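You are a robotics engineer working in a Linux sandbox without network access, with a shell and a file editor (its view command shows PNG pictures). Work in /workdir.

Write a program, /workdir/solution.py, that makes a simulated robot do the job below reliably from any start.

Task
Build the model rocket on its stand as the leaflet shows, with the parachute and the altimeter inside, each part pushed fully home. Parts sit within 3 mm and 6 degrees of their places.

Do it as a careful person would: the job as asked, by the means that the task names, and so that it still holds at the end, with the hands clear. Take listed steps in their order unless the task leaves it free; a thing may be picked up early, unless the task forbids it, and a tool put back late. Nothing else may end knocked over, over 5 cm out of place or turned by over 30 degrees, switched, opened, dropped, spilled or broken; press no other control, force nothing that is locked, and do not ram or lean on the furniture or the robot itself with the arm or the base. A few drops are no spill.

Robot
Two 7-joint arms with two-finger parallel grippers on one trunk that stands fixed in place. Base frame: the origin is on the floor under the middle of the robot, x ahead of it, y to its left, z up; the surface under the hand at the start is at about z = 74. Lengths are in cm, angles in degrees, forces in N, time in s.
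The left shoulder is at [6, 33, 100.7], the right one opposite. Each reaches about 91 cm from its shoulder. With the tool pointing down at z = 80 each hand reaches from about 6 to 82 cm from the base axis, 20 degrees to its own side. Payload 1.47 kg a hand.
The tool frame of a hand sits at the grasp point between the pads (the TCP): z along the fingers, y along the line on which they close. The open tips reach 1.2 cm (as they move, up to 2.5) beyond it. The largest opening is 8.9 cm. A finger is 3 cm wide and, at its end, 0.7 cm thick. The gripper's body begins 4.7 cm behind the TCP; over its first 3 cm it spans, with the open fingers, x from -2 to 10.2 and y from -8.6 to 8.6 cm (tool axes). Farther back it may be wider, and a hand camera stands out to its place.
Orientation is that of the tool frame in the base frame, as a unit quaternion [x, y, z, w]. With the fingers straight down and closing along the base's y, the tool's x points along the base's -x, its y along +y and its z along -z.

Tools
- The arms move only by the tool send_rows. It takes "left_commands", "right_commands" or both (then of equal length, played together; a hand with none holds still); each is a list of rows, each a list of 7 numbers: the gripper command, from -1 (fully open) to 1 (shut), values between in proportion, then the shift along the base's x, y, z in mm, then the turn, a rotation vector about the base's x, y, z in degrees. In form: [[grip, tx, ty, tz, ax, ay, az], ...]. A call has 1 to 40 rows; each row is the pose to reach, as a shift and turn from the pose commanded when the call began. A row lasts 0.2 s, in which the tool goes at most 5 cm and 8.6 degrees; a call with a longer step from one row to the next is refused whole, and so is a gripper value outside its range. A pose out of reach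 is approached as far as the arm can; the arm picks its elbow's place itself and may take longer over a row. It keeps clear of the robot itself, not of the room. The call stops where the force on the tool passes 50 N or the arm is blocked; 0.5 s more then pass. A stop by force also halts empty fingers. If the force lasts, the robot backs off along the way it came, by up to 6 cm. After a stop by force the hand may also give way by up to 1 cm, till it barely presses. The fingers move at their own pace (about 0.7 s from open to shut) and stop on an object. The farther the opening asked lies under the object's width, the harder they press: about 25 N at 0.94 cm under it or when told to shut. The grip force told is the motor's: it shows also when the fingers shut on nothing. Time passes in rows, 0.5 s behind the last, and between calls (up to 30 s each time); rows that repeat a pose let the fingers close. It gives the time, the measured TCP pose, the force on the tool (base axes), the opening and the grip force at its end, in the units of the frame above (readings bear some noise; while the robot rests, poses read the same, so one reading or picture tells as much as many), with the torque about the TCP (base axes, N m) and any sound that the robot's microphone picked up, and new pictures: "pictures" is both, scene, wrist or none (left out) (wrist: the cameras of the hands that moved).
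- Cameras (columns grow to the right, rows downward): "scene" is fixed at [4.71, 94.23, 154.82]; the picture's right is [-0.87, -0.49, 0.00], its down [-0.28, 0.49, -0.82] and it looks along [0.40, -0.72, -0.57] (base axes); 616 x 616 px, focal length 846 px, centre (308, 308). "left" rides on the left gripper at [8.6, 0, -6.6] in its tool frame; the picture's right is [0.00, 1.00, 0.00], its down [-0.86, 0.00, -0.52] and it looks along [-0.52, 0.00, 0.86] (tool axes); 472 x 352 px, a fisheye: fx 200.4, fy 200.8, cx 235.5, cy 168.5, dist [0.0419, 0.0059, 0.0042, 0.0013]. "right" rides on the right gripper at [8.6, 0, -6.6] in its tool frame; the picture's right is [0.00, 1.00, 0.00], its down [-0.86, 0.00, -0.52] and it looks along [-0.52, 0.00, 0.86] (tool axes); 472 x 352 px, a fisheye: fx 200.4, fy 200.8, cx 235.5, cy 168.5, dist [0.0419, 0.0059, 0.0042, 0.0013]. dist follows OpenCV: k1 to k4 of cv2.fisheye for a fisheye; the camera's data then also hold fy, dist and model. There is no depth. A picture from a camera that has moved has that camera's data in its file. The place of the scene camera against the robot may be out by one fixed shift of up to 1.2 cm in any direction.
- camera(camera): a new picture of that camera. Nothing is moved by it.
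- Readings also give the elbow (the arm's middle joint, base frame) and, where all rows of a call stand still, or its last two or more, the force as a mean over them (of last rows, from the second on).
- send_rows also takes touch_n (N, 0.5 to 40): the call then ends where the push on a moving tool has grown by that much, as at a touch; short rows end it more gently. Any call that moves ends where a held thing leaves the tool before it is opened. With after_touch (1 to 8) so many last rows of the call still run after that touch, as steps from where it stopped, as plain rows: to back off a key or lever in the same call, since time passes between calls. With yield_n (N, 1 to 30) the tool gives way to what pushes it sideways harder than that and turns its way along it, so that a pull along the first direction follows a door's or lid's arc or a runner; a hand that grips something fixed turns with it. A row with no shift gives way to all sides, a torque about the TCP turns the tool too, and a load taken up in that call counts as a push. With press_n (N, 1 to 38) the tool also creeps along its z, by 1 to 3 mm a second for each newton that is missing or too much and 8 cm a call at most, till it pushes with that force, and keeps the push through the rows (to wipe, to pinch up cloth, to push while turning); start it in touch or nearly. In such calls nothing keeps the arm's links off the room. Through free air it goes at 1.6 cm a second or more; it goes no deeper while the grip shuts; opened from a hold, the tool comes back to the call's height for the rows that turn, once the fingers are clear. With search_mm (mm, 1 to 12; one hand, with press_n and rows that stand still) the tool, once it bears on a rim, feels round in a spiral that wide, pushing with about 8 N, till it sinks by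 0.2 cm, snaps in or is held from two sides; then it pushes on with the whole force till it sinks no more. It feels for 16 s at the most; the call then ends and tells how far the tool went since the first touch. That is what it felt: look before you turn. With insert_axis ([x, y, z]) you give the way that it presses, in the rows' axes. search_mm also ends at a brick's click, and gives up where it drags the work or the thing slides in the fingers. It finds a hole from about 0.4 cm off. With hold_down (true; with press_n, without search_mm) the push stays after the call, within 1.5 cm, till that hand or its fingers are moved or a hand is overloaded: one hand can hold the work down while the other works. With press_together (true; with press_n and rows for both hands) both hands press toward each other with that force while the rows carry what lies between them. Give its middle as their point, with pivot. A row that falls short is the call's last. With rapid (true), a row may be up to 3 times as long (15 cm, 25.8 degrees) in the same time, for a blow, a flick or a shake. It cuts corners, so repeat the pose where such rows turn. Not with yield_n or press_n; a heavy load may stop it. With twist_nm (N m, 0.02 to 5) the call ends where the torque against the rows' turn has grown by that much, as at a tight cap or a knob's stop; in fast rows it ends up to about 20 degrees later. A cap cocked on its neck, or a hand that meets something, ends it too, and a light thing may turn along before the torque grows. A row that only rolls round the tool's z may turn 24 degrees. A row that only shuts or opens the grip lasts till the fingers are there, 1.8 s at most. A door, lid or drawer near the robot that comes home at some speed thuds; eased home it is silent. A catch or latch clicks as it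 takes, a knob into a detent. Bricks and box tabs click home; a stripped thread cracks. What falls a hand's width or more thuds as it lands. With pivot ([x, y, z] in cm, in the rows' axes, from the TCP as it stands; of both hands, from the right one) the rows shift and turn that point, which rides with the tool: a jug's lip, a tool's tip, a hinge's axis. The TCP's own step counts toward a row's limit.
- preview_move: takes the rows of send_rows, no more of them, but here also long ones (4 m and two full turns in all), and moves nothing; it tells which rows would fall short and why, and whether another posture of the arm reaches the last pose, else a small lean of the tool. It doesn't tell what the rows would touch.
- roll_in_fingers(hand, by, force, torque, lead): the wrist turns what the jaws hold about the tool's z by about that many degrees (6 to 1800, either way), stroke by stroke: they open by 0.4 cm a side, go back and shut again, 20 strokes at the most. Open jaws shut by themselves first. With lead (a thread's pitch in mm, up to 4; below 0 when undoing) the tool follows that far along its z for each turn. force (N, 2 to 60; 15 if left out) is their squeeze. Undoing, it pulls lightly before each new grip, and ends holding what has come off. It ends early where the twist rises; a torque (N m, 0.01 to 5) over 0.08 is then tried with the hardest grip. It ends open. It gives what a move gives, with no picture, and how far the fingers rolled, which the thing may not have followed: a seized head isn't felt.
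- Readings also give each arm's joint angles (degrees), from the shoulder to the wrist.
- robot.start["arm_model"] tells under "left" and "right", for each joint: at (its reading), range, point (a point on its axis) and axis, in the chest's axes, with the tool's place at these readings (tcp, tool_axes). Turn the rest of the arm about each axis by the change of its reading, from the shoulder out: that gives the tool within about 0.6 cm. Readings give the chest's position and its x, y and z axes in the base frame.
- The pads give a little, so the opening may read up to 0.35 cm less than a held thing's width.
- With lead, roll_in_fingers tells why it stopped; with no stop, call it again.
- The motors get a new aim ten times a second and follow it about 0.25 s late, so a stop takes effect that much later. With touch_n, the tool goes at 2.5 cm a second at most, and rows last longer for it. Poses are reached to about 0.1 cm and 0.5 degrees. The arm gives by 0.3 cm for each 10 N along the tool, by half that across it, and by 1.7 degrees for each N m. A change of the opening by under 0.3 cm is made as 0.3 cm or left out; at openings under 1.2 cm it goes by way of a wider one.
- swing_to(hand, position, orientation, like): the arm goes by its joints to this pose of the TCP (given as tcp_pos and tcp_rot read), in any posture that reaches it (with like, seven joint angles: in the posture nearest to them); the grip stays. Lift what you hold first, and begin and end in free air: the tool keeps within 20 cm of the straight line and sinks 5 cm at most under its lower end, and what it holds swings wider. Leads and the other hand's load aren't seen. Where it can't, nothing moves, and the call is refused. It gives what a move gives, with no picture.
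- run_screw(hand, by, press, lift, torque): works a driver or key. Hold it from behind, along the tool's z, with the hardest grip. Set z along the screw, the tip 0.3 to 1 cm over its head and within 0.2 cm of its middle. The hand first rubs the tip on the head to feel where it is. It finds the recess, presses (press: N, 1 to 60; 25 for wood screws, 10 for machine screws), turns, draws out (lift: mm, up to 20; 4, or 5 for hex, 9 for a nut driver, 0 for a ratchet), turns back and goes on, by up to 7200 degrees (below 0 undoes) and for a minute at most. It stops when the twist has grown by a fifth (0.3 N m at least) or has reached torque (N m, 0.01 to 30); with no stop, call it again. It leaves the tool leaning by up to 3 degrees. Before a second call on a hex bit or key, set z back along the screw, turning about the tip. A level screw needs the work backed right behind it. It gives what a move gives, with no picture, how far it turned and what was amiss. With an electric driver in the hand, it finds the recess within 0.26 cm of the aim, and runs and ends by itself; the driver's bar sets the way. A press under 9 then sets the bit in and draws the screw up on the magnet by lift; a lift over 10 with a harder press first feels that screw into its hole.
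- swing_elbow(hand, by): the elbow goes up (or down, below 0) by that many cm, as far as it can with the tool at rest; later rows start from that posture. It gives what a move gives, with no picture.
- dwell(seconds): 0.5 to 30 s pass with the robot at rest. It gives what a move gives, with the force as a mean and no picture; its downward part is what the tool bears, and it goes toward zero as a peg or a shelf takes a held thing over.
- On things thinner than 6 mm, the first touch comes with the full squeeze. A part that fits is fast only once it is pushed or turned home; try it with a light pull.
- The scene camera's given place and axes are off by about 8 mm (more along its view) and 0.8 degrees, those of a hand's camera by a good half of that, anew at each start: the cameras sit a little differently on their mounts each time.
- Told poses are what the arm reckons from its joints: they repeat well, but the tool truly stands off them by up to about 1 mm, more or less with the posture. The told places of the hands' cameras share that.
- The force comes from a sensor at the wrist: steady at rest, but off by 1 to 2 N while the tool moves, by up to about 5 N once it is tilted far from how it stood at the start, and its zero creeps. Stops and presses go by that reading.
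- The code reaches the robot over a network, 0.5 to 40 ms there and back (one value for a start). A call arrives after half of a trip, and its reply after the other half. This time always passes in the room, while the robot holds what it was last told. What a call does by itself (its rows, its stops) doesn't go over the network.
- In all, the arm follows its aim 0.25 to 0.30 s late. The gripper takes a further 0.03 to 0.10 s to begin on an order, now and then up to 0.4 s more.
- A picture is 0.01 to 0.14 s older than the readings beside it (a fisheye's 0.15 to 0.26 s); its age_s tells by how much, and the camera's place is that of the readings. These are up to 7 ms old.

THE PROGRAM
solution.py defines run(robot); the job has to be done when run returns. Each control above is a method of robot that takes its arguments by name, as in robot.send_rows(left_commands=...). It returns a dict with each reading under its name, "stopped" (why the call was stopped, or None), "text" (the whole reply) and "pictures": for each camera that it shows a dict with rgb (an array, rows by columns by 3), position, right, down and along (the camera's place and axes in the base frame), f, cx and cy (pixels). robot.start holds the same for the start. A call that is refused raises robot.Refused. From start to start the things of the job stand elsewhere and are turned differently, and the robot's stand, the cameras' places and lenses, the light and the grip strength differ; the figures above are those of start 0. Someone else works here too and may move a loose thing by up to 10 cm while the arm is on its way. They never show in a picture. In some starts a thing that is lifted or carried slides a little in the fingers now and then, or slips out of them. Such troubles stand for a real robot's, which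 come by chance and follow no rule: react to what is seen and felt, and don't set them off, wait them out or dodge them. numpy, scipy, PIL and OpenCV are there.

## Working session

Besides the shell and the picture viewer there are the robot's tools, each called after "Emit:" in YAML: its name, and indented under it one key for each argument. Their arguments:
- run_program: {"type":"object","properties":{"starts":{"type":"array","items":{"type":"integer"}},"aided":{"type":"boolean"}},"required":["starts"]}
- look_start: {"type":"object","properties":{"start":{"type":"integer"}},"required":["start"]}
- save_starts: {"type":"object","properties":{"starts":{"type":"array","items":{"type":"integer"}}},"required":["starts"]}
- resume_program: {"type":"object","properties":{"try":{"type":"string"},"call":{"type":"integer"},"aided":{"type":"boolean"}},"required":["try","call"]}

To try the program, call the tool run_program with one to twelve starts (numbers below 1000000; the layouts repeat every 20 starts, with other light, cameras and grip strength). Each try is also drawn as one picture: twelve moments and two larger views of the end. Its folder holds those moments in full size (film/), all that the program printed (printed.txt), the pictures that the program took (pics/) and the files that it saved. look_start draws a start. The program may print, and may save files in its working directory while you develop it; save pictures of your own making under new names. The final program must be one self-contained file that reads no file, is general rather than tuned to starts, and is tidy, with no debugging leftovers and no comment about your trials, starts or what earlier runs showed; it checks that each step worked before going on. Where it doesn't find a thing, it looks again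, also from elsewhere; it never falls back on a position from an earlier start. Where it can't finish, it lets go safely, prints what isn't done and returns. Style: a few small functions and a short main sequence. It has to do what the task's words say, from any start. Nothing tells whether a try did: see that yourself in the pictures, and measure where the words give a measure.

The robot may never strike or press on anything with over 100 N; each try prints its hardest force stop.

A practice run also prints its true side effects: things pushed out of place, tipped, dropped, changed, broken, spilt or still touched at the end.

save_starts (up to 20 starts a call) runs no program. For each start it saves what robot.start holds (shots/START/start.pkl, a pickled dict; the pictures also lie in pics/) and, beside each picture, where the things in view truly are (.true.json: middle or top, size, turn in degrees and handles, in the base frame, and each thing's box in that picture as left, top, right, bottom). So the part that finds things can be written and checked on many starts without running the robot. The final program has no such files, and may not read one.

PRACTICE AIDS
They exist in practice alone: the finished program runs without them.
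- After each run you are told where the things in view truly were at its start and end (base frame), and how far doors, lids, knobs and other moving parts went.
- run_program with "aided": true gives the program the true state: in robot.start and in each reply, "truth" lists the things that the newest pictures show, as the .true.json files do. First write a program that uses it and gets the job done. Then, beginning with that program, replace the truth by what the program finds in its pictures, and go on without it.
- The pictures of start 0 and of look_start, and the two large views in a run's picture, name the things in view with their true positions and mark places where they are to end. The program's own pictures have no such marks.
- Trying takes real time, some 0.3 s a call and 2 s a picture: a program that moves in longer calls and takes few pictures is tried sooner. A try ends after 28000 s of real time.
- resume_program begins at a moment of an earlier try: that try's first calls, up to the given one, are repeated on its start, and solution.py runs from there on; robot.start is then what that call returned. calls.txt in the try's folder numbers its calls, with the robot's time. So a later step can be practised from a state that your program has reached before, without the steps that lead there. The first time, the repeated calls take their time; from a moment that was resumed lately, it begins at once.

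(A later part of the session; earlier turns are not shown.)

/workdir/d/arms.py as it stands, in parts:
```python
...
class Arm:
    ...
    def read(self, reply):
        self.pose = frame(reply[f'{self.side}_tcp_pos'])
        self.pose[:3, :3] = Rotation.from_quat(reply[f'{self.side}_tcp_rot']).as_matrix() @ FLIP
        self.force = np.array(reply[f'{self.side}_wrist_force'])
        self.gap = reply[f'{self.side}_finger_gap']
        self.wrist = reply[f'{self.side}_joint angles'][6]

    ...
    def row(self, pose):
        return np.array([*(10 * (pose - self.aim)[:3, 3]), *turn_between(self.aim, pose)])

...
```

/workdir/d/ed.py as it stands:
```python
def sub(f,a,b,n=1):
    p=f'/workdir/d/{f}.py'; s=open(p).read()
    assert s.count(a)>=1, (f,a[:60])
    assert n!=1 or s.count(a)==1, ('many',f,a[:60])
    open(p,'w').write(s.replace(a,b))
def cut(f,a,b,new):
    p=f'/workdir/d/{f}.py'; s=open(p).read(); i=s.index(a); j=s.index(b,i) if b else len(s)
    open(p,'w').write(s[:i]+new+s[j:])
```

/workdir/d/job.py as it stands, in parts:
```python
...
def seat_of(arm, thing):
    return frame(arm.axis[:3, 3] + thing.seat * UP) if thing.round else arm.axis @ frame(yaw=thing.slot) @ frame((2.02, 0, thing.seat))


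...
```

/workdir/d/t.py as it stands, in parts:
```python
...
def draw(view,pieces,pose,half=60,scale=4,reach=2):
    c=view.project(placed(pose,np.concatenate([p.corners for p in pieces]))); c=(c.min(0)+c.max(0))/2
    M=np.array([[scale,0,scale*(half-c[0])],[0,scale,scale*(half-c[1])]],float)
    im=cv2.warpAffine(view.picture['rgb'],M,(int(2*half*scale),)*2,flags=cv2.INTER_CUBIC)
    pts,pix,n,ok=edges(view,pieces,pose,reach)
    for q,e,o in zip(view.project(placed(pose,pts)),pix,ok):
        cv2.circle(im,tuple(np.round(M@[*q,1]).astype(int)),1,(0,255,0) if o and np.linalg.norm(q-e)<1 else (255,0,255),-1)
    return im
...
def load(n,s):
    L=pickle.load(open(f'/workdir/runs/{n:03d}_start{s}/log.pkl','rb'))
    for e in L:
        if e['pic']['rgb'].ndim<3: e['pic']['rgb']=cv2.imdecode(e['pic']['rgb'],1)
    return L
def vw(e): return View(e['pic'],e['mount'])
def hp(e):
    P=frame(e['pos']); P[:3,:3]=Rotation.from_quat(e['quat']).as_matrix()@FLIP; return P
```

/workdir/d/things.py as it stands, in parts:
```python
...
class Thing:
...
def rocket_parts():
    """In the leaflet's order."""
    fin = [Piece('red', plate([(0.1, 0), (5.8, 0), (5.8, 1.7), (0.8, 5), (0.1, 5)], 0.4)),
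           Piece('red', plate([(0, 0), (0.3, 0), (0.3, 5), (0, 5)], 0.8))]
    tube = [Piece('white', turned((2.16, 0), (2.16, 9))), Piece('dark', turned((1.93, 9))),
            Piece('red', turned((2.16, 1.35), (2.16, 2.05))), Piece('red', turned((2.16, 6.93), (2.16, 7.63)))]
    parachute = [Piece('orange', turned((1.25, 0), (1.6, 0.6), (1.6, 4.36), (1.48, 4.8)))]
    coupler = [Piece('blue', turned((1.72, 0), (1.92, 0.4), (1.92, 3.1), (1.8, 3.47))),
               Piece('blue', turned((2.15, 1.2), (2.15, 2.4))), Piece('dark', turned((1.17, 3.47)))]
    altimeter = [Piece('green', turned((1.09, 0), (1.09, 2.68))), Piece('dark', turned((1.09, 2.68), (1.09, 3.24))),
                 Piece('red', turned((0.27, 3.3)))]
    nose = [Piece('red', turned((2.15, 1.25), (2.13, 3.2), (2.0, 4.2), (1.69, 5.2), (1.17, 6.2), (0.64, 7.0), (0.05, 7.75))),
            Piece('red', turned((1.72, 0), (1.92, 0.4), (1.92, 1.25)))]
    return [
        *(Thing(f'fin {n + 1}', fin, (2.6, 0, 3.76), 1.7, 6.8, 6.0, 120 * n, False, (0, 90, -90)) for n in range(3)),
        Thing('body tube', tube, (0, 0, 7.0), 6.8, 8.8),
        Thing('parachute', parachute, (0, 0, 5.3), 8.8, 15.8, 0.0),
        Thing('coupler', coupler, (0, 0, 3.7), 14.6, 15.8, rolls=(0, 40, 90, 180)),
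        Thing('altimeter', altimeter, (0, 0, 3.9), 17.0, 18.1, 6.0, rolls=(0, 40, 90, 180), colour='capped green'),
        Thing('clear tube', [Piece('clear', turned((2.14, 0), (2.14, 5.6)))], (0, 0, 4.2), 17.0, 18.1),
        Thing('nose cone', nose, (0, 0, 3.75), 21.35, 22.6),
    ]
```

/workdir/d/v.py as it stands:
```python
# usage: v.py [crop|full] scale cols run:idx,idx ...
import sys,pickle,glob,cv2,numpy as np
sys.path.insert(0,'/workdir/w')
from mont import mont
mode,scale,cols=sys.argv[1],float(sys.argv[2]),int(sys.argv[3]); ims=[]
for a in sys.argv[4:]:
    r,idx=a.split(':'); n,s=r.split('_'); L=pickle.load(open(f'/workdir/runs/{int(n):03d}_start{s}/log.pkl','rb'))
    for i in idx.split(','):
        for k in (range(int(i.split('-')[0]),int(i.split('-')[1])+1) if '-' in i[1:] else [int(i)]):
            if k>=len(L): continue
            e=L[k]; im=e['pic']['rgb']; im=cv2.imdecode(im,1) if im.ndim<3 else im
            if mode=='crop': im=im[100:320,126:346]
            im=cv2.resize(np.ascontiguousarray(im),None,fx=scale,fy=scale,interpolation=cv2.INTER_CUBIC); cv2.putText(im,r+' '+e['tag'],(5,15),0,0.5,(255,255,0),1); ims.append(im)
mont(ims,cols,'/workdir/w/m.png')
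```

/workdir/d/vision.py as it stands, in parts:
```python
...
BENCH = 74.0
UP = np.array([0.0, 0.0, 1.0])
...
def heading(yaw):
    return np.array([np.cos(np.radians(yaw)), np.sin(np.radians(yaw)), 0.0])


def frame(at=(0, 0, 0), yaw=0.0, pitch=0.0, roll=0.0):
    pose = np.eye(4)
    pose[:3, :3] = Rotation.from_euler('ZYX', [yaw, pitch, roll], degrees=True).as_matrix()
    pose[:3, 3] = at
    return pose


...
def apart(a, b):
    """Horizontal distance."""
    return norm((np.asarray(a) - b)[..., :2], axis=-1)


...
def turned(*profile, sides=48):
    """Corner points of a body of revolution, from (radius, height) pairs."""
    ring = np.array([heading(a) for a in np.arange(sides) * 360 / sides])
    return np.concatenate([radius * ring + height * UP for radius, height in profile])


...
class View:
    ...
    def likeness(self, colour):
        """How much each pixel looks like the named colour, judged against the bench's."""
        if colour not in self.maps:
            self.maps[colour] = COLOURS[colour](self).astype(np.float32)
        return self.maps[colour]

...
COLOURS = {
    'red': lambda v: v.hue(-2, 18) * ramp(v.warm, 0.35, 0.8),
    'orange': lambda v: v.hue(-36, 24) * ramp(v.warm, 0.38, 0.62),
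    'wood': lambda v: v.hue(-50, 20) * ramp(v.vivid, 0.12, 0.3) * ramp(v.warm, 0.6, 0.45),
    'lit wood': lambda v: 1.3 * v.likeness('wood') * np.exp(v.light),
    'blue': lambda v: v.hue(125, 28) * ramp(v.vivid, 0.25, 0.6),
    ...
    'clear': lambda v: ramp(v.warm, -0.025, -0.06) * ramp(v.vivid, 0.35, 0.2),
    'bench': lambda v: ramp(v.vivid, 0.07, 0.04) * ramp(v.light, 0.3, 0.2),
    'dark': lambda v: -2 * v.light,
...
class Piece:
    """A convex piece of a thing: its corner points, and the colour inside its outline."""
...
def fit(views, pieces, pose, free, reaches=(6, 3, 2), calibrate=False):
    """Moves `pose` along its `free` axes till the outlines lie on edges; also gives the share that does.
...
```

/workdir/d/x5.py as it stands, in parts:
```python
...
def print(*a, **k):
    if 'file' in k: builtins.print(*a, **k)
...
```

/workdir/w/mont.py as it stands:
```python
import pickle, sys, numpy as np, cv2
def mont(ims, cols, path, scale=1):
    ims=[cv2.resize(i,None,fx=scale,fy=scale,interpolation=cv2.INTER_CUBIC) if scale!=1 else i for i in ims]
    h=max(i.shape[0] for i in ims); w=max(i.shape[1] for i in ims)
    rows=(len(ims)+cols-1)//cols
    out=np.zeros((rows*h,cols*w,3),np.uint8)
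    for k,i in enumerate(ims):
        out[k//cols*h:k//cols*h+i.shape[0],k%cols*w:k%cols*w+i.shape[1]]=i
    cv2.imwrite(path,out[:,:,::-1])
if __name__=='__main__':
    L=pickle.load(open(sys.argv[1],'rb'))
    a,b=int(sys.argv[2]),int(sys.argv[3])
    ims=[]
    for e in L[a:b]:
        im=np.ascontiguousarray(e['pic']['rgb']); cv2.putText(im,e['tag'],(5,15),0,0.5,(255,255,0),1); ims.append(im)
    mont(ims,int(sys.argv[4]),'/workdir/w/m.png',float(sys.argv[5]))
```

```bash
cd /workdir; python3 -W ignore d/s.py 29 | cut -c1-170 | head -70; python3 - <<'E'
import pickle,glob,numpy as np
for f in sorted(glob.glob('/workdir/runs/02[2-9]_start*/log.pkl')):
    L=pickle.load(open(f,'rb')); out=[]
    for e in L:
        T={t['name']:t for t in e['truth'] or []}
        p,t=T.get('packed parachute'),T.get('white body tube')
        if p and t and abs(p['centre'][2]-85.2)<1 and abs(t['centre'][2]-85.3)<.3:
            d=np.round(np.array(p['centre'])-t['centre'],1); s=(tuple(d.tolist()),p['tilt'])
            if not out or out[-1]!=s: out.append(s)
    if out: print(f[14:26],out)
E
```

```text
== 029_start34
  96  25  clear  right | confirm clear tube 0.31 [-0.04 -0.02 0. ] err [-0.14 -0.09 0. ] true [61.9, -4.8, 76.8] tilt 0/0
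 121  28  fin 1 1 left | touch [ 0. 0. -0.43]
 233  33  fin 2 2 left | >> ['heard: thud', 'stopped in row 9 (left hand): the held thing left the tool; the commanded pose is now the measured one']
 233  33  fin 2 2 left | TROUBLE the fin 2 slipped out of the fingers
 293  49  fin 2 2 left | seek fin 2 err [ 0.04 -0.02 0.1 ] true [50.4, 7.9, 74.3] tilt 90/90
 296  49  fin 2  right | grasp fin 2 right yaw -39.78 up 1.00 rel 0.00 cost 1.61 room 1.55
 333  54  fin 2  right | touch [ 0.41 -0. 0. ]
 494  73  couple right | >> ['heard: thud', 'stopped in row 4 (right hand): the held thing left the tool; the commanded pose is now the measured one']
 494  73  couple right | TROUBLE the coupler slipped out of the fingers
 502  75  couple right | seated coupler 0.23 [-0.15 -0.07 1.03] err [ 1.85 12.2 14.53] true [50.9, -13.2, 75.8] tilt 0/0 [2.0]
 540  85  couple right | seek coupler err [-0.11 -0.07 -0.06] true [50.9, -13.2, 75.8] tilt 0/0
 685 105  nose c right | END []
== 029_start35
 409  62  clear  right | confirm clear tube 0.30 [-0. -0. 0.] err [0.14 0. 0. ] true [33.3, -6.0, 76.8] tilt 0/0
 475  70  nose ce left | END []
== 029_start36
 110  26  clear  right | confirm clear tube 0.24 [-0.13 0.05 0. ] err [0.05 0.03 0. ] true [55.7, -12.4, 76.8] tilt 0/0
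 110  26  clear  right | TROUBLE the clear tube is not where it was
 150  36  clear  right | seek clear tube err [ 0.15 -0.06 0. ] true [55.7, -12.4, 76.8] tilt 0/0
 157  37  clear  right | confirm clear tube 0.34 [-0.11 0.05 0. ] err [0.05 0.01 0. ] true [55.7, -12.4, 76.8] tilt 0/0
 160  38  clear  right | confirm clear tube 0.34 [-0.05 -0.03 0. ] err [-0.01 0. 0. ] true [55.7, -12.4, 76.8] tilt 0/0
 186  41  fin 1 1 left | touch [ 0. 0. -0.36]
 237  46  fin 2  right | touch [ 0. 0. -0.55]
 334  55  body t right | >> ['heard: thud', 'stopped in row 4 (right hand): the held thing left the tool; the commanded pose is now the measured one']
 334  55  body t right | TROUBLE the body tube slipped out of the fingers
 428  79  body t right | seek body tube err [-0.03 -0.06 0.06] true [28.5, -0.5, 76.1] tilt 90/90
 431  79  body te left | grasp body tube left yaw 153.99 up 1.00 rel 0.00 cost 2.54 room 4.72
 462  84  body te left | in hand body tube 0.61 [ 0.01 -0. 0. ] gap 4.24 TRUE [ 0.01 -0.02 0.04] tilt 180
 664 111  nose ce left | END []
== 029_start37
 446  67  nose c right | >> ['stopped in row 6 (right hand): the held thing left the tool; the commanded pose is now the measured one']
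 446  67  nose c right | TROUBLE the nose cone slipped out of the fingers
 493  79  nose c right | seek nose cone err [-0.16 -0.15 -0.03] true [57.6, -1.8, 77.9] tilt 0/0
 531  84  nose c right | END []
== 029_start38
 471  70  nose ce left | END []
== 029_start39
 120  28  fin 1 1 left | touch [ 0. 0. -1.99]
 173  33  fin 2 2 left | touch [-0.4 -0. 0. ]
 219  38  fin 3 3 left | touch [ 0. 0. -1.46]
 338  52  couple right | >> ['heard: thud', 'stopped in row 4 (right hand): the held thing left the tool; the commanded pose is now the measured one']
 338  52  couple right | TROUBLE the coupler slipped out of the fingers
 346  54  couple right | seated coupler 0.11 [-0.04 0.11 0.73] err [17.69 13.83 14.53] true [35.2, -14.8, 75.8] tilt 0/0 [0.0]
 384  64  couple right | seek coupler err [ 0.07 0.03 -0.06] true [35.2, -14.8, 75.8] tilt 180/0
 387  64  couple right | grasp coupler right yaw -104.56 up 0.71 rel -0.71 cost 3.24 room 4.82
 396  66  couple right | >> ['stopped in row 5 (right hand): the held thing left the tool; the commanded pose is now the measured one']
 396  66  couple right | TROUBLE the coupler slipped out of the fingers
 406  68  couple right | seated coupler 0.19 [0.33 0.09 1.37] err [18.79 13.73 14.53] true [34.1, -14.7, 75.8] tilt 0/0 [0.0]
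 444  78  couple right | seek coupler err [ 0.08 0.08 -0.06] true [34.1, -14.7, 75.8] tilt 180/0
 447  78  couple right | grasp coupler right yaw -44.66 up 0.71 rel -0.71 cost 3.24 room 4.55
 459  80  couple right | >> ['heard: thud', 'stopped in row 5 (right hand): the held thing left the tool; the commanded pose is now the measured one']
 459  80  couple right | TROUBLE the coupler slipped out of the fingers
 467  82  couple right | seated coupler 0.20 [0.28 0.23 1.19] err [18.79 13.73 14.53] true [34.1, -14.7, 75.8] tilt 0/0 [0.0]
 505  92  couple right | seek coupler err [ 5.96 -8.19 -0.06] true [34.1, -14.7, 75.8] tilt 180/0
 508  92  couple right | grasp coupler right yaw -89.63 up 0.71 rel -0.71 cost 3.12 room 6.85
 532  96  couple right | confirm coupler 0.42 [-0.07 -0.04 -0. ] err [-0.11 -0.37 -0.1 ] true [41.9, 12.4, 114.7] tilt 20/21
 544  97  couple right | in hand coupler 0.48 [-0.07 0.06 0. ] gap 4.36 TRUE [ 0.34 -0.01 0.2 ] tilt 6
 677 114  nose c right | END []
022_start2/l [((-0.1, 0.0, -0.1), 0), ((-0.2, 0.0, -0.1), 0)]
022_start4/l [((0.1, -0.1, -0.1), 0), ((0.1, -0.2, -0.1), 0), ((0.2, -0.1, -0.1), 0)]
022_start7/l [((0.3, -0.1, -0.1), 0)]
023_start1/l [((-0.1, 0.2, -0.1), 0), ((-0.2, 0.2, -0.1), 0)]
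023_start3/l [((-0.2, -0.2, -0.1), 0)]
024_start0/l [((-0.2, -0.1, -0.1), 0)]
024_start8/l [((0.1, -0.2, -0.1), 0), ((0.1, -0.1, -0.1), 0), ((0.0, -0.2, -0.1), 0)]
024_start9/l [((-0.1, -0.2, -0.1), 0), ((0.0, -0.2, -0.1), 0)]
025_start12/ [((0.1, -0.3, -0.1), 0)]
026_start11/ [((0.0, 0.3, -0.1), 0), ((0.0, 0.2, -0.1), 0), ((0.0, 0.3, -0.1), 0), ((-0.1, 0.3, -0.1), 0)]
028_start25/ [((-0.2, -0.2, -0.1), 0), ((-0.2, -0.1, -0.1), 0), ((-0.3, -0.1, -0.1), 0), ((-0.3, -0.2, -0.1), 0)]
028_start26/ [((0.3, -0.1, -0.1), 0), ((-0.2, 0.0, -0.1), 0), ((-0.3, 0.0, -0.1), 0)]
028_start30/ [((0.0, -0.1, -0.1), 0), ((0.1, -0.1, -0.1), 0), ((0.0, -0.1, -0.1), 0)]
028_start31/ [((-0.2, 0.1, -0.1), 0), ((-0.2, 0.2, -0.1), 0), ((-0.1, 0.1, -0.1), 0), ((-0.2, 0.1, -0.1), 0)]
028_start32/ [((-0.2, -0.1, -0.1), 0), ((-0.1, -0.1, -0.1), 0)]
028_start33/ [((0.3, 0.1, -0.1), 0), ((0.2, 0.1, -0.1), 0)]
029_start34/ [((-0.1, 0.2, -0.1), 0), ((-0.2, 0.2, -0.1), 0)]
029_start35/ [((0.1, -0.2, -0.1), 0), ((0.0, -0.2, -0.1), 0)]
029_start36/ [((0.1, -0.2, -0.1), 0), ((0.1, -0.3, -0.1), 0), ((0.1, -0.2, -0.1), 0)]
029_start37/ [((0.0, -0.3, -0.1), 0)]
029_start38/ [((0.1, -0.2, -0.1), 0), ((0.1, -0.3, -0.1), 0)]
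029_start39/ [((0.0, 0.2, -0.1), 0), ((0.0, 0.0, -0.1), 0), ((0.0, 0.1, -0.1), 0), ((0.0, 0.0, -0.1), 0), ((0.0, 0.1, -0.1), 0)]
```

```bash
cd /workdir; for f in runs/02[2-9]_start*/out.txt; do echo "$(echo $f | cut -c6-16) $(grep -E 'confirm clear|in hand clear|seated clear|stock clear' $f | sed -E 's/.*(confirm|in hand|seated|stock) clear tube ([0-9.]+).*/\1:\2/; s/confirm/c/; s/in hand/h/; s/seated/S/; s/stock/k/' | tr '\n' ' ') | $(grep -A1 'in hand nose' $f | grep mouth | awk '{print $5}' | tr '\n' ' ')"; done | cut -c1-200; python3 d/v.py crop 2 4 29_36:26,37,38 29_35:62 29_34:25 28_26:65 28_26:63 29_39:105
```

```text
022_start2/ k:0.62 c:0.45 c:0.61 h:0.35 S:0.68  | 0.28 
022_start4/ c:0.85 c:0.86 h:0.47 S:0.72  | 0.55 
022_start7/ k:0.63 k:0.69 c:0.76 c:0.80 h:0.61 S:0.81  | 0.53 
023_start0/  | 
023_start1/ c:0.62 c:0.46 h:0.50 S:0.81  | 0.65 
023_start3/ c:0.93 c:0.55 h:0.54 S:0.62  | 0.58 
024_start0/ c:0.89 c:0.81 h:0.64 S:0.69  | 0.51 
024_start10 k:0.68 k:0.71 k:0.68  | 
024_start8/ k:0.83 k:0.82 k:0.82 k:0.82 k:0.87 c:0.65 c:0.63 h:0.30 S:0.81  | 0.55 
024_start9/ c:0.96 c:0.95 h:0.69 S:0.79  | 0.38 
025_start10 k:0.72 k:0.72 k:0.73 k:0.75 k:0.76  | 
025_start11 k:0.63 k:0.66 k:0.62 k:0.57  | 
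025_start12 c:0.00 c:0.77 c:0.65 k:0.71 k:0.72 k:0.58 k:0.56 k:0.73 k:0.70 k:0.73  | 
026_start10 k:0.73 k:0.77 k:0.72 k:0.68  | 
026_start11 k:0.66 k:0.67 k:0.66 k:0.00 c:0.75 c:0.69 S:0.00 c:0.45 c:0.37 h:0.37 S:0.61  | 0.40 
026_start12 c:0.63 c:0.65 k:0.70 k:0.70 k:0.71 k:0.73  | 
027_start10 k:0.68 k:0.73 k:0.73 k:0.74 k:0.69 k:0.72  | 
027_start13 c:0.42 c:0.67 k:0.67 k:0.60 k:0.65  | 
027_start14 c:0.59 c:0.43 k:0.79 k:0.82 k:0.80 k:0.78 k:0.80 k:0.79 k:0.81  | 
027_start15 k:0.52 k:0.71 k:0.71  | 
028_start25 c:0.91 c:0.66 h:0.65 S:0.87  | 0.54 
028_start26 c:0.86 c:0.49 h:0.33 k:0.51 c:0.83 c:0.75 h:0.42 S:0.58  | 0.48 
028_start30 c:0.90 c:0.82 h:0.69 S:0.65  | 0.28 
028_start31 c:0.95 c:0.94 h:0.74 S:0.85  | 0.55 
028_start32 c:0.67 c:0.65 k:0.74 c:0.86 c:0.85 h:0.71 S:0.76  | 0.54 
028_start33 c:0.00 c:0.99 c:0.85 h:0.41 S:0.91  | 0.65 
029_start34 c:0.59 c:0.31 k:0.81 k:0.82 c:0.90 c:0.96 h:0.65 S:0.75  | 0.46 
029_start35 c:0.68 c:0.30 h:0.23 S:0.65  | 0.46 
029_start36 c:0.24 c:0.34 c:0.34 k:0.57 c:0.91 c:0.67 h:0.64 S:0.88  | 0.70 
029_start37 c:1.00 c:0.81 h:0.75 S:0.82  | 0.59 
029_start38 c:0.71 c:0.55 h:0.31 S:0.80  | 0.37 
029_start39 k:0.74 k:0.72 k:0.72 c:0.85 c:0.95 h:0.48 S:0.50  | 0.71 
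```

View /workdir/w/m.png

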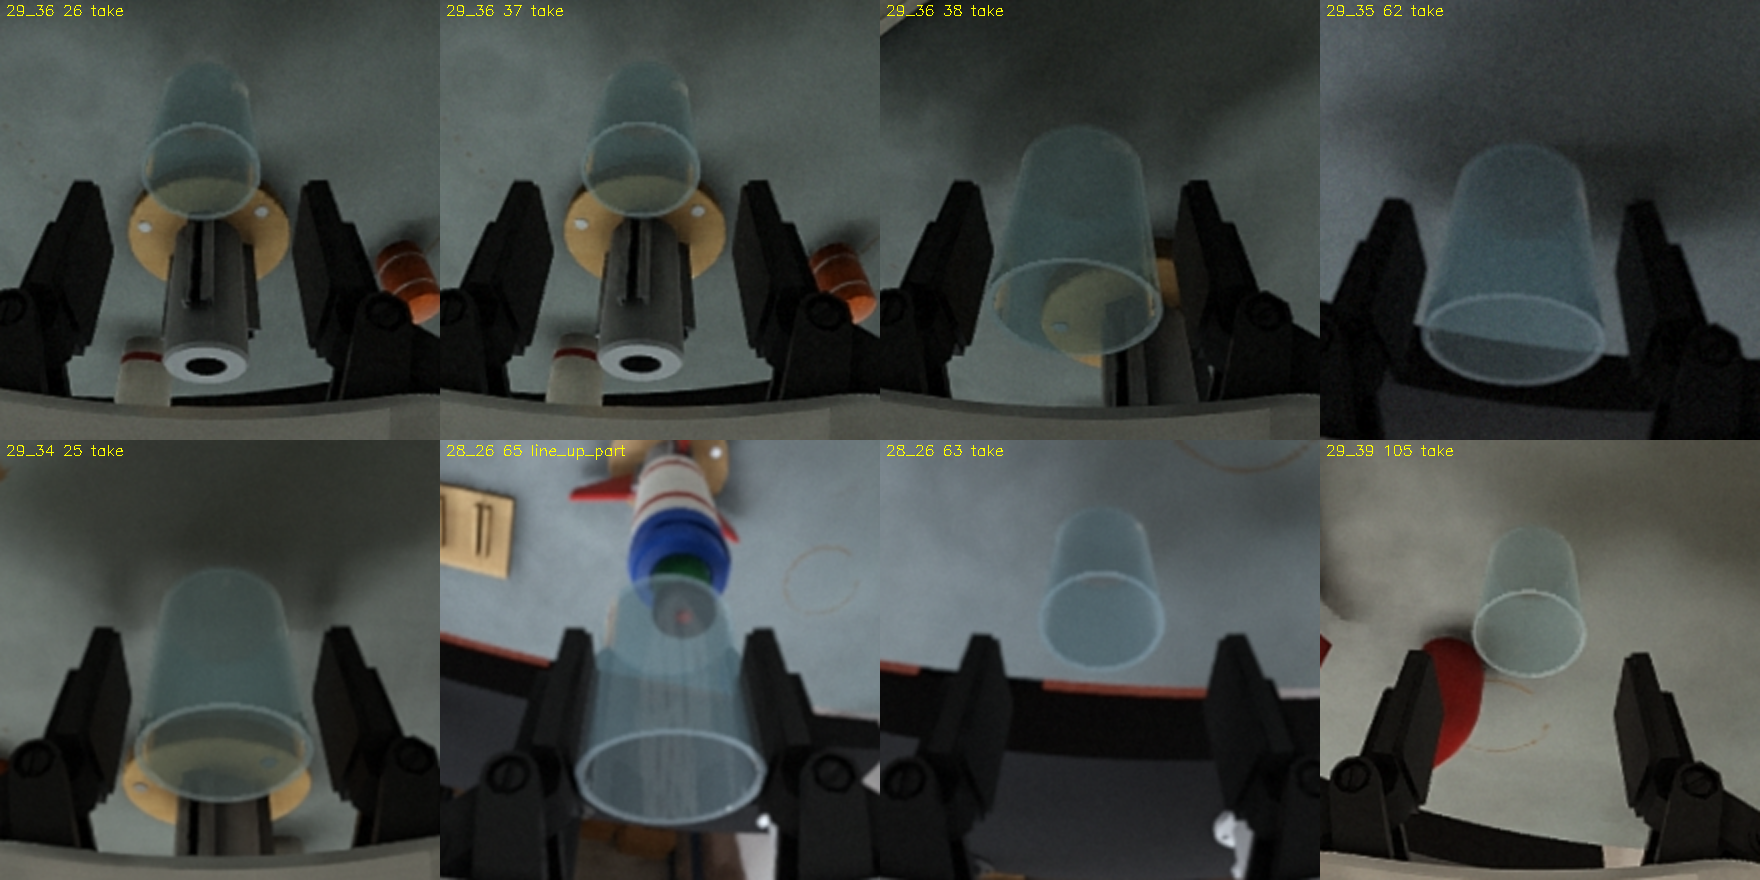

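```bash
cd /workdir; cat > d/t23.py <<'E'
exec(open('/workdir/d/t.py').read())
from multiprocessing import Pool
COLOURS['t12']=lambda v:-12*v.warm
COLOURS['t8']=lambda v:-8*v.warm
COLOURS['t8l']=lambda v:-8*v.warm+1.0*v.light
COLOURS['t12c']=lambda v:-12*np.maximum(v.warm,-0.25)
COLOURS['t12l']=lambda v:-12*v.warm+1.5*v.light
names=['clear','t12','t8','t8l','t12l']
def job(f):
    n,s=f.split('/')[3].split('_start'); L=load(int(n),s); out=[]; rng=np.random.default_rng(0)
    for i,e in enumerate(L):
        tag=e['tag'].split()[1]
        t=[t for t in e['truth'] or [] if 'clear' in t['name'] and t['tilt']<2]
        if not t or tag not in('take','line_up_part'): continue
        c=np.array(t[0]['centre'])
        if apart(c,np.array(e['pos']))>(2.5 if c[2]<91 or c[2]>95 else 1.5) or e['pos'][2]-c[2]>12: continue
        kind=tag if tag=='take' else ('hand' if c[2]>95 else 'mouth')
        if kind=='take': kind='hover' if e['pos'][2]-c[2]>4 else 'grip'
        v=vw(e); P=frame(c-2.8*UP+[*rng.normal(0,.1,2),0]); row=[]
        for col in names:
            pc=[Piece(col,turned((2.14,0),(2.14,5.6)))]
            p,sh=fit([v],pc,P,[X,Y],{'hover':(10,5,3,2),'grip':(6,3,2),'hand':(5,3,2),'mouth':(6,3,2)}[kind])
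            fake=max(fit([v],pc,frame(c-2.8*UP+6*heading(a)),[X,Y],(10,5,3,2))[1] for a in (0,120,240)) if kind=='hover' else 0
            row.append((sh,*((p[:2,3]-c[:2])@hp(e)[:2,:2]),fake))
        out.append((kind,f'{n}_{s}:{i}',np.array(row)))
    return out
if __name__=='__main__':
    R=sum(Pool(8).map(job,sorted(glob.glob('/workdir/runs/02[2-9]_start*/log.pkl'))),[])
    pickle.dump(R,open('/workdir/w/t23.pkl','wb'))
    for kind in('hover','grip','hand','mouth'):
        A=np.array([r[2] for r in R if r[0]==kind]); print(kind,len(A))
        for k,col in enumerate(names):
            a=A[:,k]; print('  %-6s'%col,'share lowest',np.sort(a[:,0])[:4],'med %.2f'%np.median(a[:,0]),'mean',a[:,1:3].mean(0),'sd',a[:,1:3].std(0).round(3),'max',abs(a[:,1:3]).max(0),'fake',np.sort(a[:,3])[-3:])
E
nproc; OMP_NUM_THREADS=1 python3 -W ignore d/t23.py
```

```text
2
hover 31
  clear  share lowest [0.21 0.32 0.41 0.51] med 0.77 mean [ 0.03 -0.01] sd [0.1 0.1] max [0.2  0.23] fake [0.15 0.15 0.16]
  t12    share lowest [0.48 0.55 0.6  0.62] med 0.91 mean [ 0.03 -0.  ] sd [0.1 0.1] max [0.2  0.22] fake [0.2  0.2  0.24]
  t8     share lowest [0.42 0.47 0.56 0.57] med 0.84 mean [ 0.03 -0.  ] sd [0.1 0.1] max [0.2  0.23] fake [0.17 0.18 0.22]
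  t8l    share lowest [0.47 0.62 0.65 0.67] med 0.88 mean [ 0.03 -0.  ] sd [0.1 0.1] max [0.2  0.22] fake [0.2  0.22 0.3 ]
  t12l   share lowest [0.53 0.66 0.71 0.71] med 0.92 mean [ 0.03 -0.  ] sd [0.1 0.1] max [0.2  0.21] fake [0.2  0.21 0.25]
grip 30
  clear  share lowest [0.29 0.37 0.39 0.44] med 0.67 mean [0.04 0.  ] sd [0.12 0.1 ] max [0.24 0.18] fake [0. 0. 0.]
  t12    share lowest [0.57 0.65 0.66 0.68] med 0.84 mean [0.04 0.  ] sd [0.11 0.09] max [0.24 0.17] fake [0. 0. 0.]
  t8     share lowest [0.53 0.53 0.55 0.56] med 0.79 mean [0.04 0.  ] sd [0.11 0.09] max [0.23 0.17] fake [0. 0. 0.]
  t8l    share lowest [0.7  0.7  0.73 0.74] med 0.88 mean [ 0.04 -0.  ] sd [0.11 0.09] max [0.24 0.19] fake [0. 0. 0.]
  t12l   share lowest [0.7  0.72 0.74 0.74] med 0.88 mean [ 0.04 -0.  ] sd [0.11 0.09] max [0.24 0.19] fake [0. 0. 0.]
hand 22
  clear  share lowest [0.27 0.28 0.29 0.32] med 0.53 mean [-0.03 -0.02] sd [0.13 0.12] max [0.41 0.26] fake [0. 0. 0.]
  t12    share lowest [0.36 0.38 0.42 0.43] med 0.55 mean [ 0.08 -0.03] sd [0.14 0.09] max [0.35 0.27] fake [0. 0. 0.]
  t8     share lowest [0.36 0.36 0.4  0.41] med 0.54 mean [ 0.06 -0.03] sd [0.15 0.09] max [0.33 0.27] fake [0. 0. 0.]
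  t8l    share lowest [0.4  0.45 0.48 0.5 ] med 0.62 mean [ 0.04 -0.01] sd [0.13 0.1 ] max [0.3  0.21] fake [0. 0. 0.]
  t12l   share lowest [0.4  0.47 0.49 0.49] med 0.62 mean [ 0.03 -0.01] sd [0.13 0.1 ] max [0.29 0.21] fake [0. 0. 0.]
mouth 21
  clear  share lowest [0.27 0.28 0.35 0.37] med 0.54 mean [ 0.03 -0.01] sd [0.08 0.11] max [0.18 0.35] fake [0. 0. 0.]
  t12    share lowest [0.43 0.47 0.47 0.47] med 0.54 mean [-0.33 -0.03] sd [0.08 0.1 ] max [0.5  0.24] fake [0. 0. 0.]
  t8     share lowest [0.45 0.45 0.46 0.47] med 0.52 mean [-0.33 -0.03] sd [0.08 0.1 ] max [0.5  0.24] fake [0. 0. 0.]
  t8l    share lowest [0.37 0.38 0.39 0.4 ] med 0.50 mean [-0.31 -0.02] sd [0.12 0.1 ] max [0.5  0.24] fake [0. 0. 0.]
  t12l   share lowest [0.42 0.45 0.45 0.46] med 0.53 mean [-0.3  -0.03] sd [0.12 0.1 ] max [0.49 0.23] fake [0. 0. 0.]
```

```bash
cd /workdir; cat > d/t24.py <<'E'
exec(open('/workdir/d/t.py').read())
COLOURS['t12l']=lambda v:-12*v.warm+1.5*v.light
R=pickle.load(open('/workdir/w/t23.pkl','rb')); ims=[]
for kind in ('mouth','hand'):
  for r in [r for r in R if r[0]==kind][::6][:3]:
    a,i=r[1].split(':'); n,s=a.split('_'); e=load(int(n),s)[int(i)]
    c=np.array([t for t in e['truth'] if 'clear' in t['name']][0]['centre']); v=vw(e)
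    for col in ('clear','t12l'):
        pc=[Piece(col,turned((2.14,0),(2.14,5.6)))]
        p,sh=fit([v],pc,frame(c-2.8*UP),[X,Y],(5,3,2)); ims.append(draw(v,pc,p,50,3))
mont(ims,6,'/workdir/w/m.png')
E
python3 -W ignore d/t24.py
```

```text
(no output)
```

View /workdir/w/m.png

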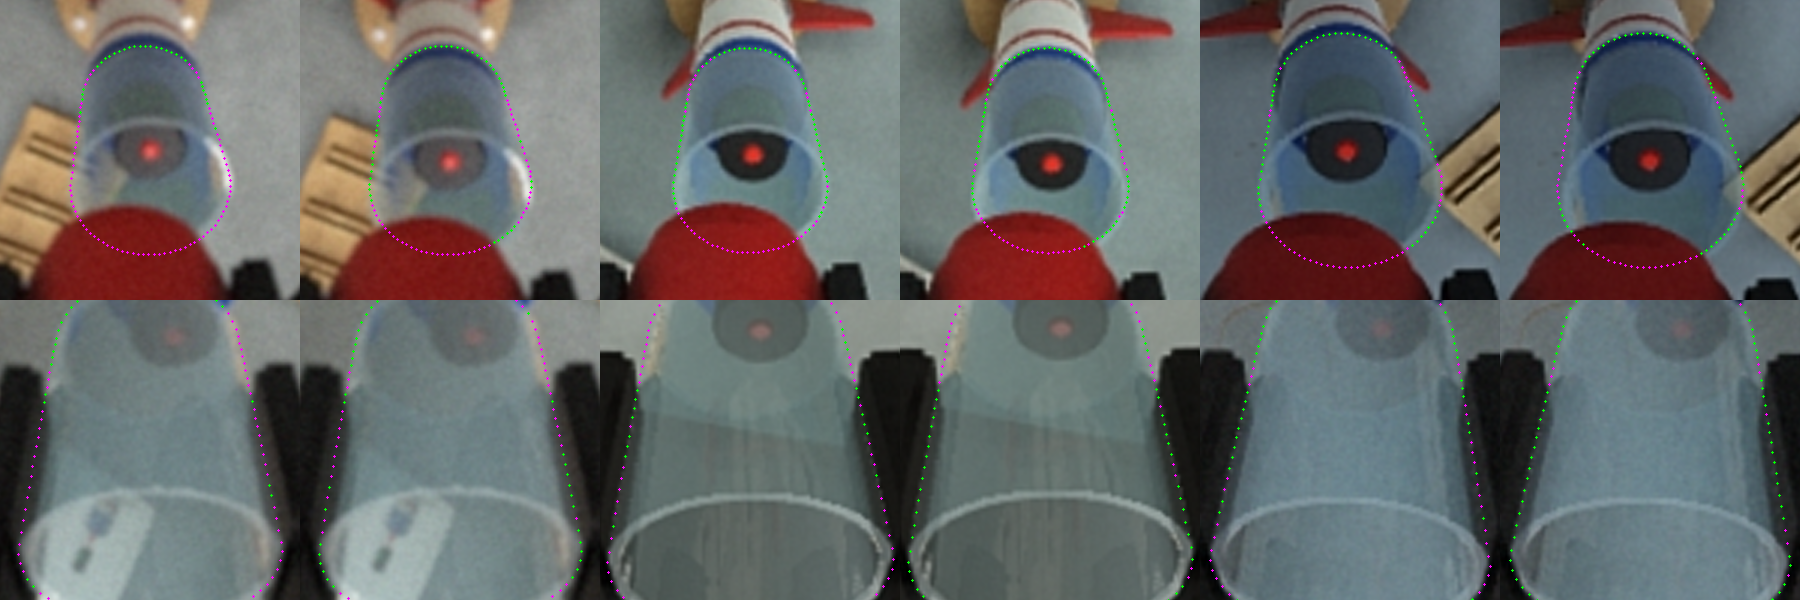

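```bash
cd /workdir; python3 - <<'E'
s=open('d/t23.py').read()
s=s.replace("names=['clear','t12','t8','t8l','t12l']","""COLOURS['a15']=lambda v:1.5*v.light-12*abs(v.warm+.15)
COLOURS['a20']=lambda v:1.5*v.light-12*abs(v.warm+.2)
COLOURS['a25']=lambda v:1.5*v.light-12*abs(v.warm+.25)
COLOURS['b20']=lambda v:1.0*v.light-10*abs(v.warm+.2)
names=['a15','a20','a25','b20']""").replace('Pool(8)','Pool(2)')
open('d/t23.py','w').write(s)
E
OMP_NUM_THREADS=1 python3 -W ignore d/t23.py
```

```text
hover 31
  a15    share lowest [0.53 0.66 0.71 0.71] med 0.92 mean [ 0.03 -0.  ] sd [0.1 0.1] max [0.2  0.21] fake [0.2  0.21 0.25]
  a20    share lowest [0.53 0.66 0.71 0.71] med 0.92 mean [ 0.03 -0.  ] sd [0.1 0.1] max [0.2  0.21] fake [0.2  0.21 0.25]
  a25    share lowest [0.53 0.66 0.71 0.71] med 0.92 mean [ 0.03 -0.  ] sd [0.1 0.1] max [0.2  0.21] fake [0.2  0.21 0.25]
  b20    share lowest [0.52 0.65 0.68 0.7 ] med 0.92 mean [ 0.03 -0.  ] sd [0.1 0.1] max [0.2  0.22] fake [0.18 0.18 0.23]
grip 30
  a15    share lowest [0.7  0.72 0.74 0.74] med 0.88 mean [ 0.04 -0.  ] sd [0.11 0.09] max [0.24 0.19] fake [0. 0. 0.]
  a20    share lowest [0.7  0.72 0.74 0.74] med 0.88 mean [ 0.04 -0.  ] sd [0.11 0.09] max [0.24 0.19] fake [0. 0. 0.]
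  a25    share lowest [0.7  0.72 0.74 0.74] med 0.88 mean [ 0.04 -0.  ] sd [0.11 0.09] max [0.24 0.19] fake [0. 0. 0.]
  b20    share lowest [0.65 0.69 0.73 0.75] med 0.88 mean [ 0.04 -0.  ] sd [0.11 0.09] max [0.24 0.19] fake [0. 0. 0.]
hand 22
  a15    share lowest [0.45 0.5  0.61 0.65] med 0.79 mean [-0.02  0.01] sd [0.1  0.11] max [0.22 0.21] fake [0. 0. 0.]
  a20    share lowest [0.45 0.5  0.57 0.64] med 0.78 mean [-0.02  0.01] sd [0.1  0.11] max [0.22 0.21] fake [0. 0. 0.]
  a25    share lowest [0.45 0.49 0.55 0.56] med 0.76 mean [-0.01  0.01] sd [0.1  0.11] max [0.21 0.21] fake [0. 0. 0.]
  b20    share lowest [0.42 0.49 0.57 0.63] med 0.78 mean [-0.01  0.01] sd [0.1  0.11] max [0.22 0.21] fake [0. 0. 0.]
mouth 21
  a15    share lowest [0.42 0.45 0.45 0.49] med 0.57 mean [-0.18 -0.02] sd [0.19 0.1 ] max [0.48 0.23] fake [0. 0. 0.]
  a20    share lowest [0.42 0.45 0.45 0.47] med 0.55 mean [-0.27 -0.03] sd [0.15 0.1 ] max [0.49 0.23] fake [0. 0. 0.]
  a25    share lowest [0.42 0.45 0.45 0.46] med 0.53 mean [-0.3  -0.03] sd [0.12 0.1 ] max [0.49 0.23] fake [0. 0. 0.]
  b20    share lowest [0.42 0.45 0.45 0.45] med 0.53 mean [-0.3  -0.03] sd [0.11 0.1 ] max [0.49 0.23] fake [0. 0. 0.]
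```

```bash
cd /workdir; python3 - <<'E'
s=open('d/t23.py').read()
s=s.replace("names=['a15','a20','a25','b20']","""COLOURS['h1']=lambda v:1.5*v.light-12*np.hypot(v.warm+.15,v.blue-.05)
COLOURS['h2']=lambda v:1.5*v.light-12*np.hypot(v.warm+.2,v.blue-.1)
COLOURS['h3']=lambda v:1.5*v.light-12*v.warm-12*v.likeness('blue')
COLOURS['h4']=lambda v:1.5*v.light-12*abs(v.warm+.2)-6*v.likeness('blue')
names=['h1','h2','h3','h4']""")
open('d/t23.py','w').write(s)
E
OMP_NUM_THREADS=1 python3 -W ignore d/t23.py
```

```text
hover 31
  h1     share lowest [0.52 0.64 0.69 0.74] med 0.92 mean [ 0.03 -0.  ] sd [0.1 0.1] max [0.2  0.22] fake [0.21 0.22 0.26]
  h2     share lowest [0.52 0.64 0.7  0.73] med 0.92 mean [ 0.03 -0.  ] sd [0.1 0.1] max [0.2  0.22] fake [0.22 0.22 0.26]
  h3     share lowest [0.53 0.66 0.71 0.71] med 0.92 mean [ 0.03 -0.  ] sd [0.1 0.1] max [0.2  0.21] fake [0.2  0.21 0.25]
  h4     share lowest [0.53 0.66 0.71 0.71] med 0.92 mean [ 0.03 -0.  ] sd [0.1 0.1] max [0.2  0.21] fake [0.2  0.21 0.25]
grip 30
  h1     share lowest [0.71 0.72 0.74 0.74] med 0.88 mean [ 0.04 -0.  ] sd [0.11 0.09] max [0.24 0.19] fake [0. 0. 0.]
  h2     share lowest [0.7  0.72 0.74 0.74] med 0.87 mean [ 0.04 -0.  ] sd [0.11 0.09] max [0.24 0.19] fake [0. 0. 0.]
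  h3     share lowest [0.7  0.72 0.74 0.74] med 0.88 mean [ 0.04 -0.  ] sd [0.11 0.09] max [0.24 0.19] fake [0. 0. 0.]
  h4     share lowest [0.7  0.72 0.74 0.74] med 0.88 mean [ 0.04 -0.  ] sd [0.11 0.09] max [0.24 0.19] fake [0. 0. 0.]
hand 22
  h1     share lowest [0.45 0.51 0.62 0.65] med 0.79 mean [-0.02  0.01] sd [0.1  0.11] max [0.22 0.21] fake [0. 0. 0.]
  h2     share lowest [0.44 0.51 0.62 0.65] med 0.79 mean [-0.02  0.01] sd [0.1 0.1] max [0.22 0.21] fake [0. 0. 0.]
  h3     share lowest [0.46 0.49 0.54 0.54] med 0.71 mean [-0.01  0.  ] sd [0.11 0.11] max [0.23 0.21] fake [0. 0. 0.]
  h4     share lowest [0.45 0.51 0.62 0.65] med 0.79 mean [-0.02  0.01] sd [0.1  0.11] max [0.22 0.21] fake [0. 0. 0.]
mouth 21
  h1     share lowest [0.43 0.47 0.48 0.53] med 0.65 mean [0.04 0.  ] sd [0.08 0.09] max [0.19 0.15] fake [0. 0. 0.]
  h2     share lowest [0.43 0.47 0.51 0.55] med 0.63 mean [0.03 0.  ] sd [0.08 0.09] max [0.19 0.15] fake [0. 0. 0.]
  h3     share lowest [0.44 0.45 0.46 0.49] med 0.60 mean [0.03 0.  ] sd [0.08 0.09] max [0.18 0.15] fake [0. 0. 0.]
  h4     share lowest [0.44 0.45 0.46 0.5 ] med 0.61 mean [0.03 0.  ] sd [0.08 0.09] max [0.18 0.15] fake [0. 0. 0.]
```

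```bash
cd /workdir; python3 - <<'E'
import sys; sys.path.insert(0,'d')
from ed import *
sub('vision',"    'bench': lambda","    'tinted': lambda v: 1.5 * v.light - 12 * np.hypot(v.warm + 0.15, v.blue - 0.05),\n    'bench': lambda")
sub('things',"Thing('clear tube', [Piece('clear', turned((2.14, 0), (2.14, 5.6)))], (0, 0, 4.2), 17.0, 18.1),","Thing('clear tube', [Piece('tinted', turned((2.14, 0), (2.14, 5.6)))], (0, 0, 4.2), 17.0, 18.1, colour='clear'),")
E
cat > d/t25.py <<'E'
exec(open('/workdir/d/t.py').read())
from multiprocessing import Pool
def job(f):
    n,s=f.split('/')[3].split('_start'); L=load(int(n),s); out=[]; parts=rocket_parts(); names=[p.name for p in parts]
    for i,e in enumerate(L[:-1]):
        if e['tag'].split()[1]!='seated' or L[i+1]['tag'].split()[1]!='seated' or (i+2<len(L) and L[i+2]['tag'].split()[1]=='seated'): continue
        k=names.index(e['todo'][0]); there=i+2>=len(L) or e['todo'][0] not in L[i+2]['todo']
        views=[vw(e),vw(L[i+1])]; P=e['poses'][names[k]]
        class A: axis=frame([*P[:2,3],BENCH]) if k>2 else P@inv(frame(yaw=parts[k].slot)@frame((2.02,0,parts[k].seat)))
        for j,label in [(k,there)]+([(k+1,False)] if there and k<8 else []):
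            seat=seat_of(A,parts[j]); p,sh=fit(views,parts[j].pieces,seat,[X,Y,Z])
            out.append((names[j][:3] if j<3 else names[j],label,sh,apart(p[:3,3],seat[:3,3]),p[2,3]-seat[2,3],f'{n}_{s}:{i}'))
    return out
if __name__=='__main__':
    R=sum(Pool(2).map(job,sorted(glob.glob('/workdir/runs/02[2-9]_start*/log.pkl'))),[])
    for name in dict.fromkeys(r[0] for r in R):
        for label in (True,False):
            a=np.array([r[2:5] for r in R if r[0]==name and r[1]==label])
            if label: print('%-11s present'%name,len(a),'lowest',np.sort(a[:,0])[:3],'max xy %.2f'%a[:,1].max(),'dz',a[:,2].min().round(2),a[:,2].max().round(2))
            else:
                ok=(a[:,1]<.6)&(abs(a[:,2])<.4); print('            absent ',len(a),'highest',np.sort(a[:,0])[-3:],'within bounds',np.sort(a[ok,0])[-3:])
E
OMP_NUM_THREADS=1 python3 -W ignore d/t25.py; cat d/t19.py d/t22.py
```

```text
fin         present 88 lowest [0.57 0.58 0.61] max xy 0.32 dz -0.2 0.3
            absent  90 highest [0.05 0.05 0.05] within bounds [0.   0.   0.04]
body tube   present 22 lowest [0.63 0.65 0.74] max xy 0.14 dz -0.07 0.02
            absent  43 highest [0.12 0.13 0.13] within bounds [0.09 0.1  0.13]
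parachute   present 22 lowest [0.4  0.44 0.46] max xy 0.43 dz -0.21 -0.07
            absent  25 highest [0.07 0.11 0.15] within bounds [0.01 0.02 0.15]
coupler     present 22 lowest [0.82 0.82 0.83] max xy 0.18 dz -0.1 0.03
            absent  29 highest [0.24 0.24 0.24] within bounds [0.23 0.24 0.24]
altimeter   present 21 lowest [0.42 0.46 0.46] max xy 0.25 dz -0.06 0.15
            absent  28 highest [0.31 0.31 0.34] within bounds []
clear tube  present 21 lowest [0.71 0.72 0.75] max xy 0.21 dz -0.02 0.08
            absent  22 highest [0.14 0.15 0.15] within bounds [0.05 0.08]
nose cone   present 21 lowest [0.78 0.82 0.84] max xy 0.23 dz -0.08 0.14
            absent  23 highest [0.03 0.04 0.04] within bounds [0.02 0.02 0.03]
exec(open('/workdir/d/t.py').read())
ims=[]
for n,s in ((25,10),(25,11),(25,12),(24,9),(24,0),(23,1),(23,3),(22,7)):
    L=load(n,s); V=[vw(e) for e in L[:20]]
    class B: views=V
    sp=grid((45,0),50); f=Bench.seen_free(B,sp).reshape(143,143).astype(np.float32)
    B.seen_free=lambda p:Bench.seen_free(B,p); b=np.zeros((143,143)); q=np.round((Bench.spots(B)[:,:2]-[-5,-50])/0.7).astype(int); b[q[:,0],q[:,1]]=1
    im=np.dstack([f*200,f*120+b*120,f*120]).astype(np.uint8)[::-1,::-1]
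    ims.append(cv2.resize(im,None,fx=2.5,fy=2.5,interpolation=cv2.INTER_NEAREST))
mont(ims,4,'/workdir/w/m.png')
exec(open('/workdir/d/t.py').read())
def setup(L,i):
    b=Bench.__new__(Bench); b.stand,b.tail,b.holder=fixtures(); b.parts=rocket_parts(); b.views=[vw(e) for e in L[:20]]
    for t in [b.stand,b.tail,b.holder,*b.parts]: t.pose=L[i]['poses'].get(t.name)
    return b
L=load(26,10); b=setup(L,101); V=[vw(e) for e in L[98:102]]
R=[Piece('lit wood',r) for r in b.holder.ridges]
ims=[]
for v in V:
    im=draw(v,b.holder.pieces,b.holder.pose,60,4)
    c=v.project(placed(b.holder.pose,b.holder.corners)); c=(c.min(0)+c.max(0))/2
    for r in b.holder.ridges:
        for q in v.project(placed(b.holder.pose,r)): cv2.circle(im,tuple(np.round(4*(q-c+60)).astype(int)),2,(0,0,255),-1)
    ims.append(im)
mont(ims,4,'/workdir/w/m.png')
t=b.parts[2]; note=lambda *a:0
t.pose=locate(V,t,grid((41.6,-2.4),4,(0,2)),b.others(t),True); print(t.centre(),t.pose[:3,:3])
for pose,hand in grasps(t):
    pts=placed(pose@hand,hand_shape(t.width(hand)+SPARE))
    print(hand[:3,3],hand[:3,2],by_ends(hand),'%.2f'%(pose@hand)[2,2],{o.name:round(float(o.distance(pts).min()),2) for o in b.others(t) if o.distance(pts).min()<1})
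```

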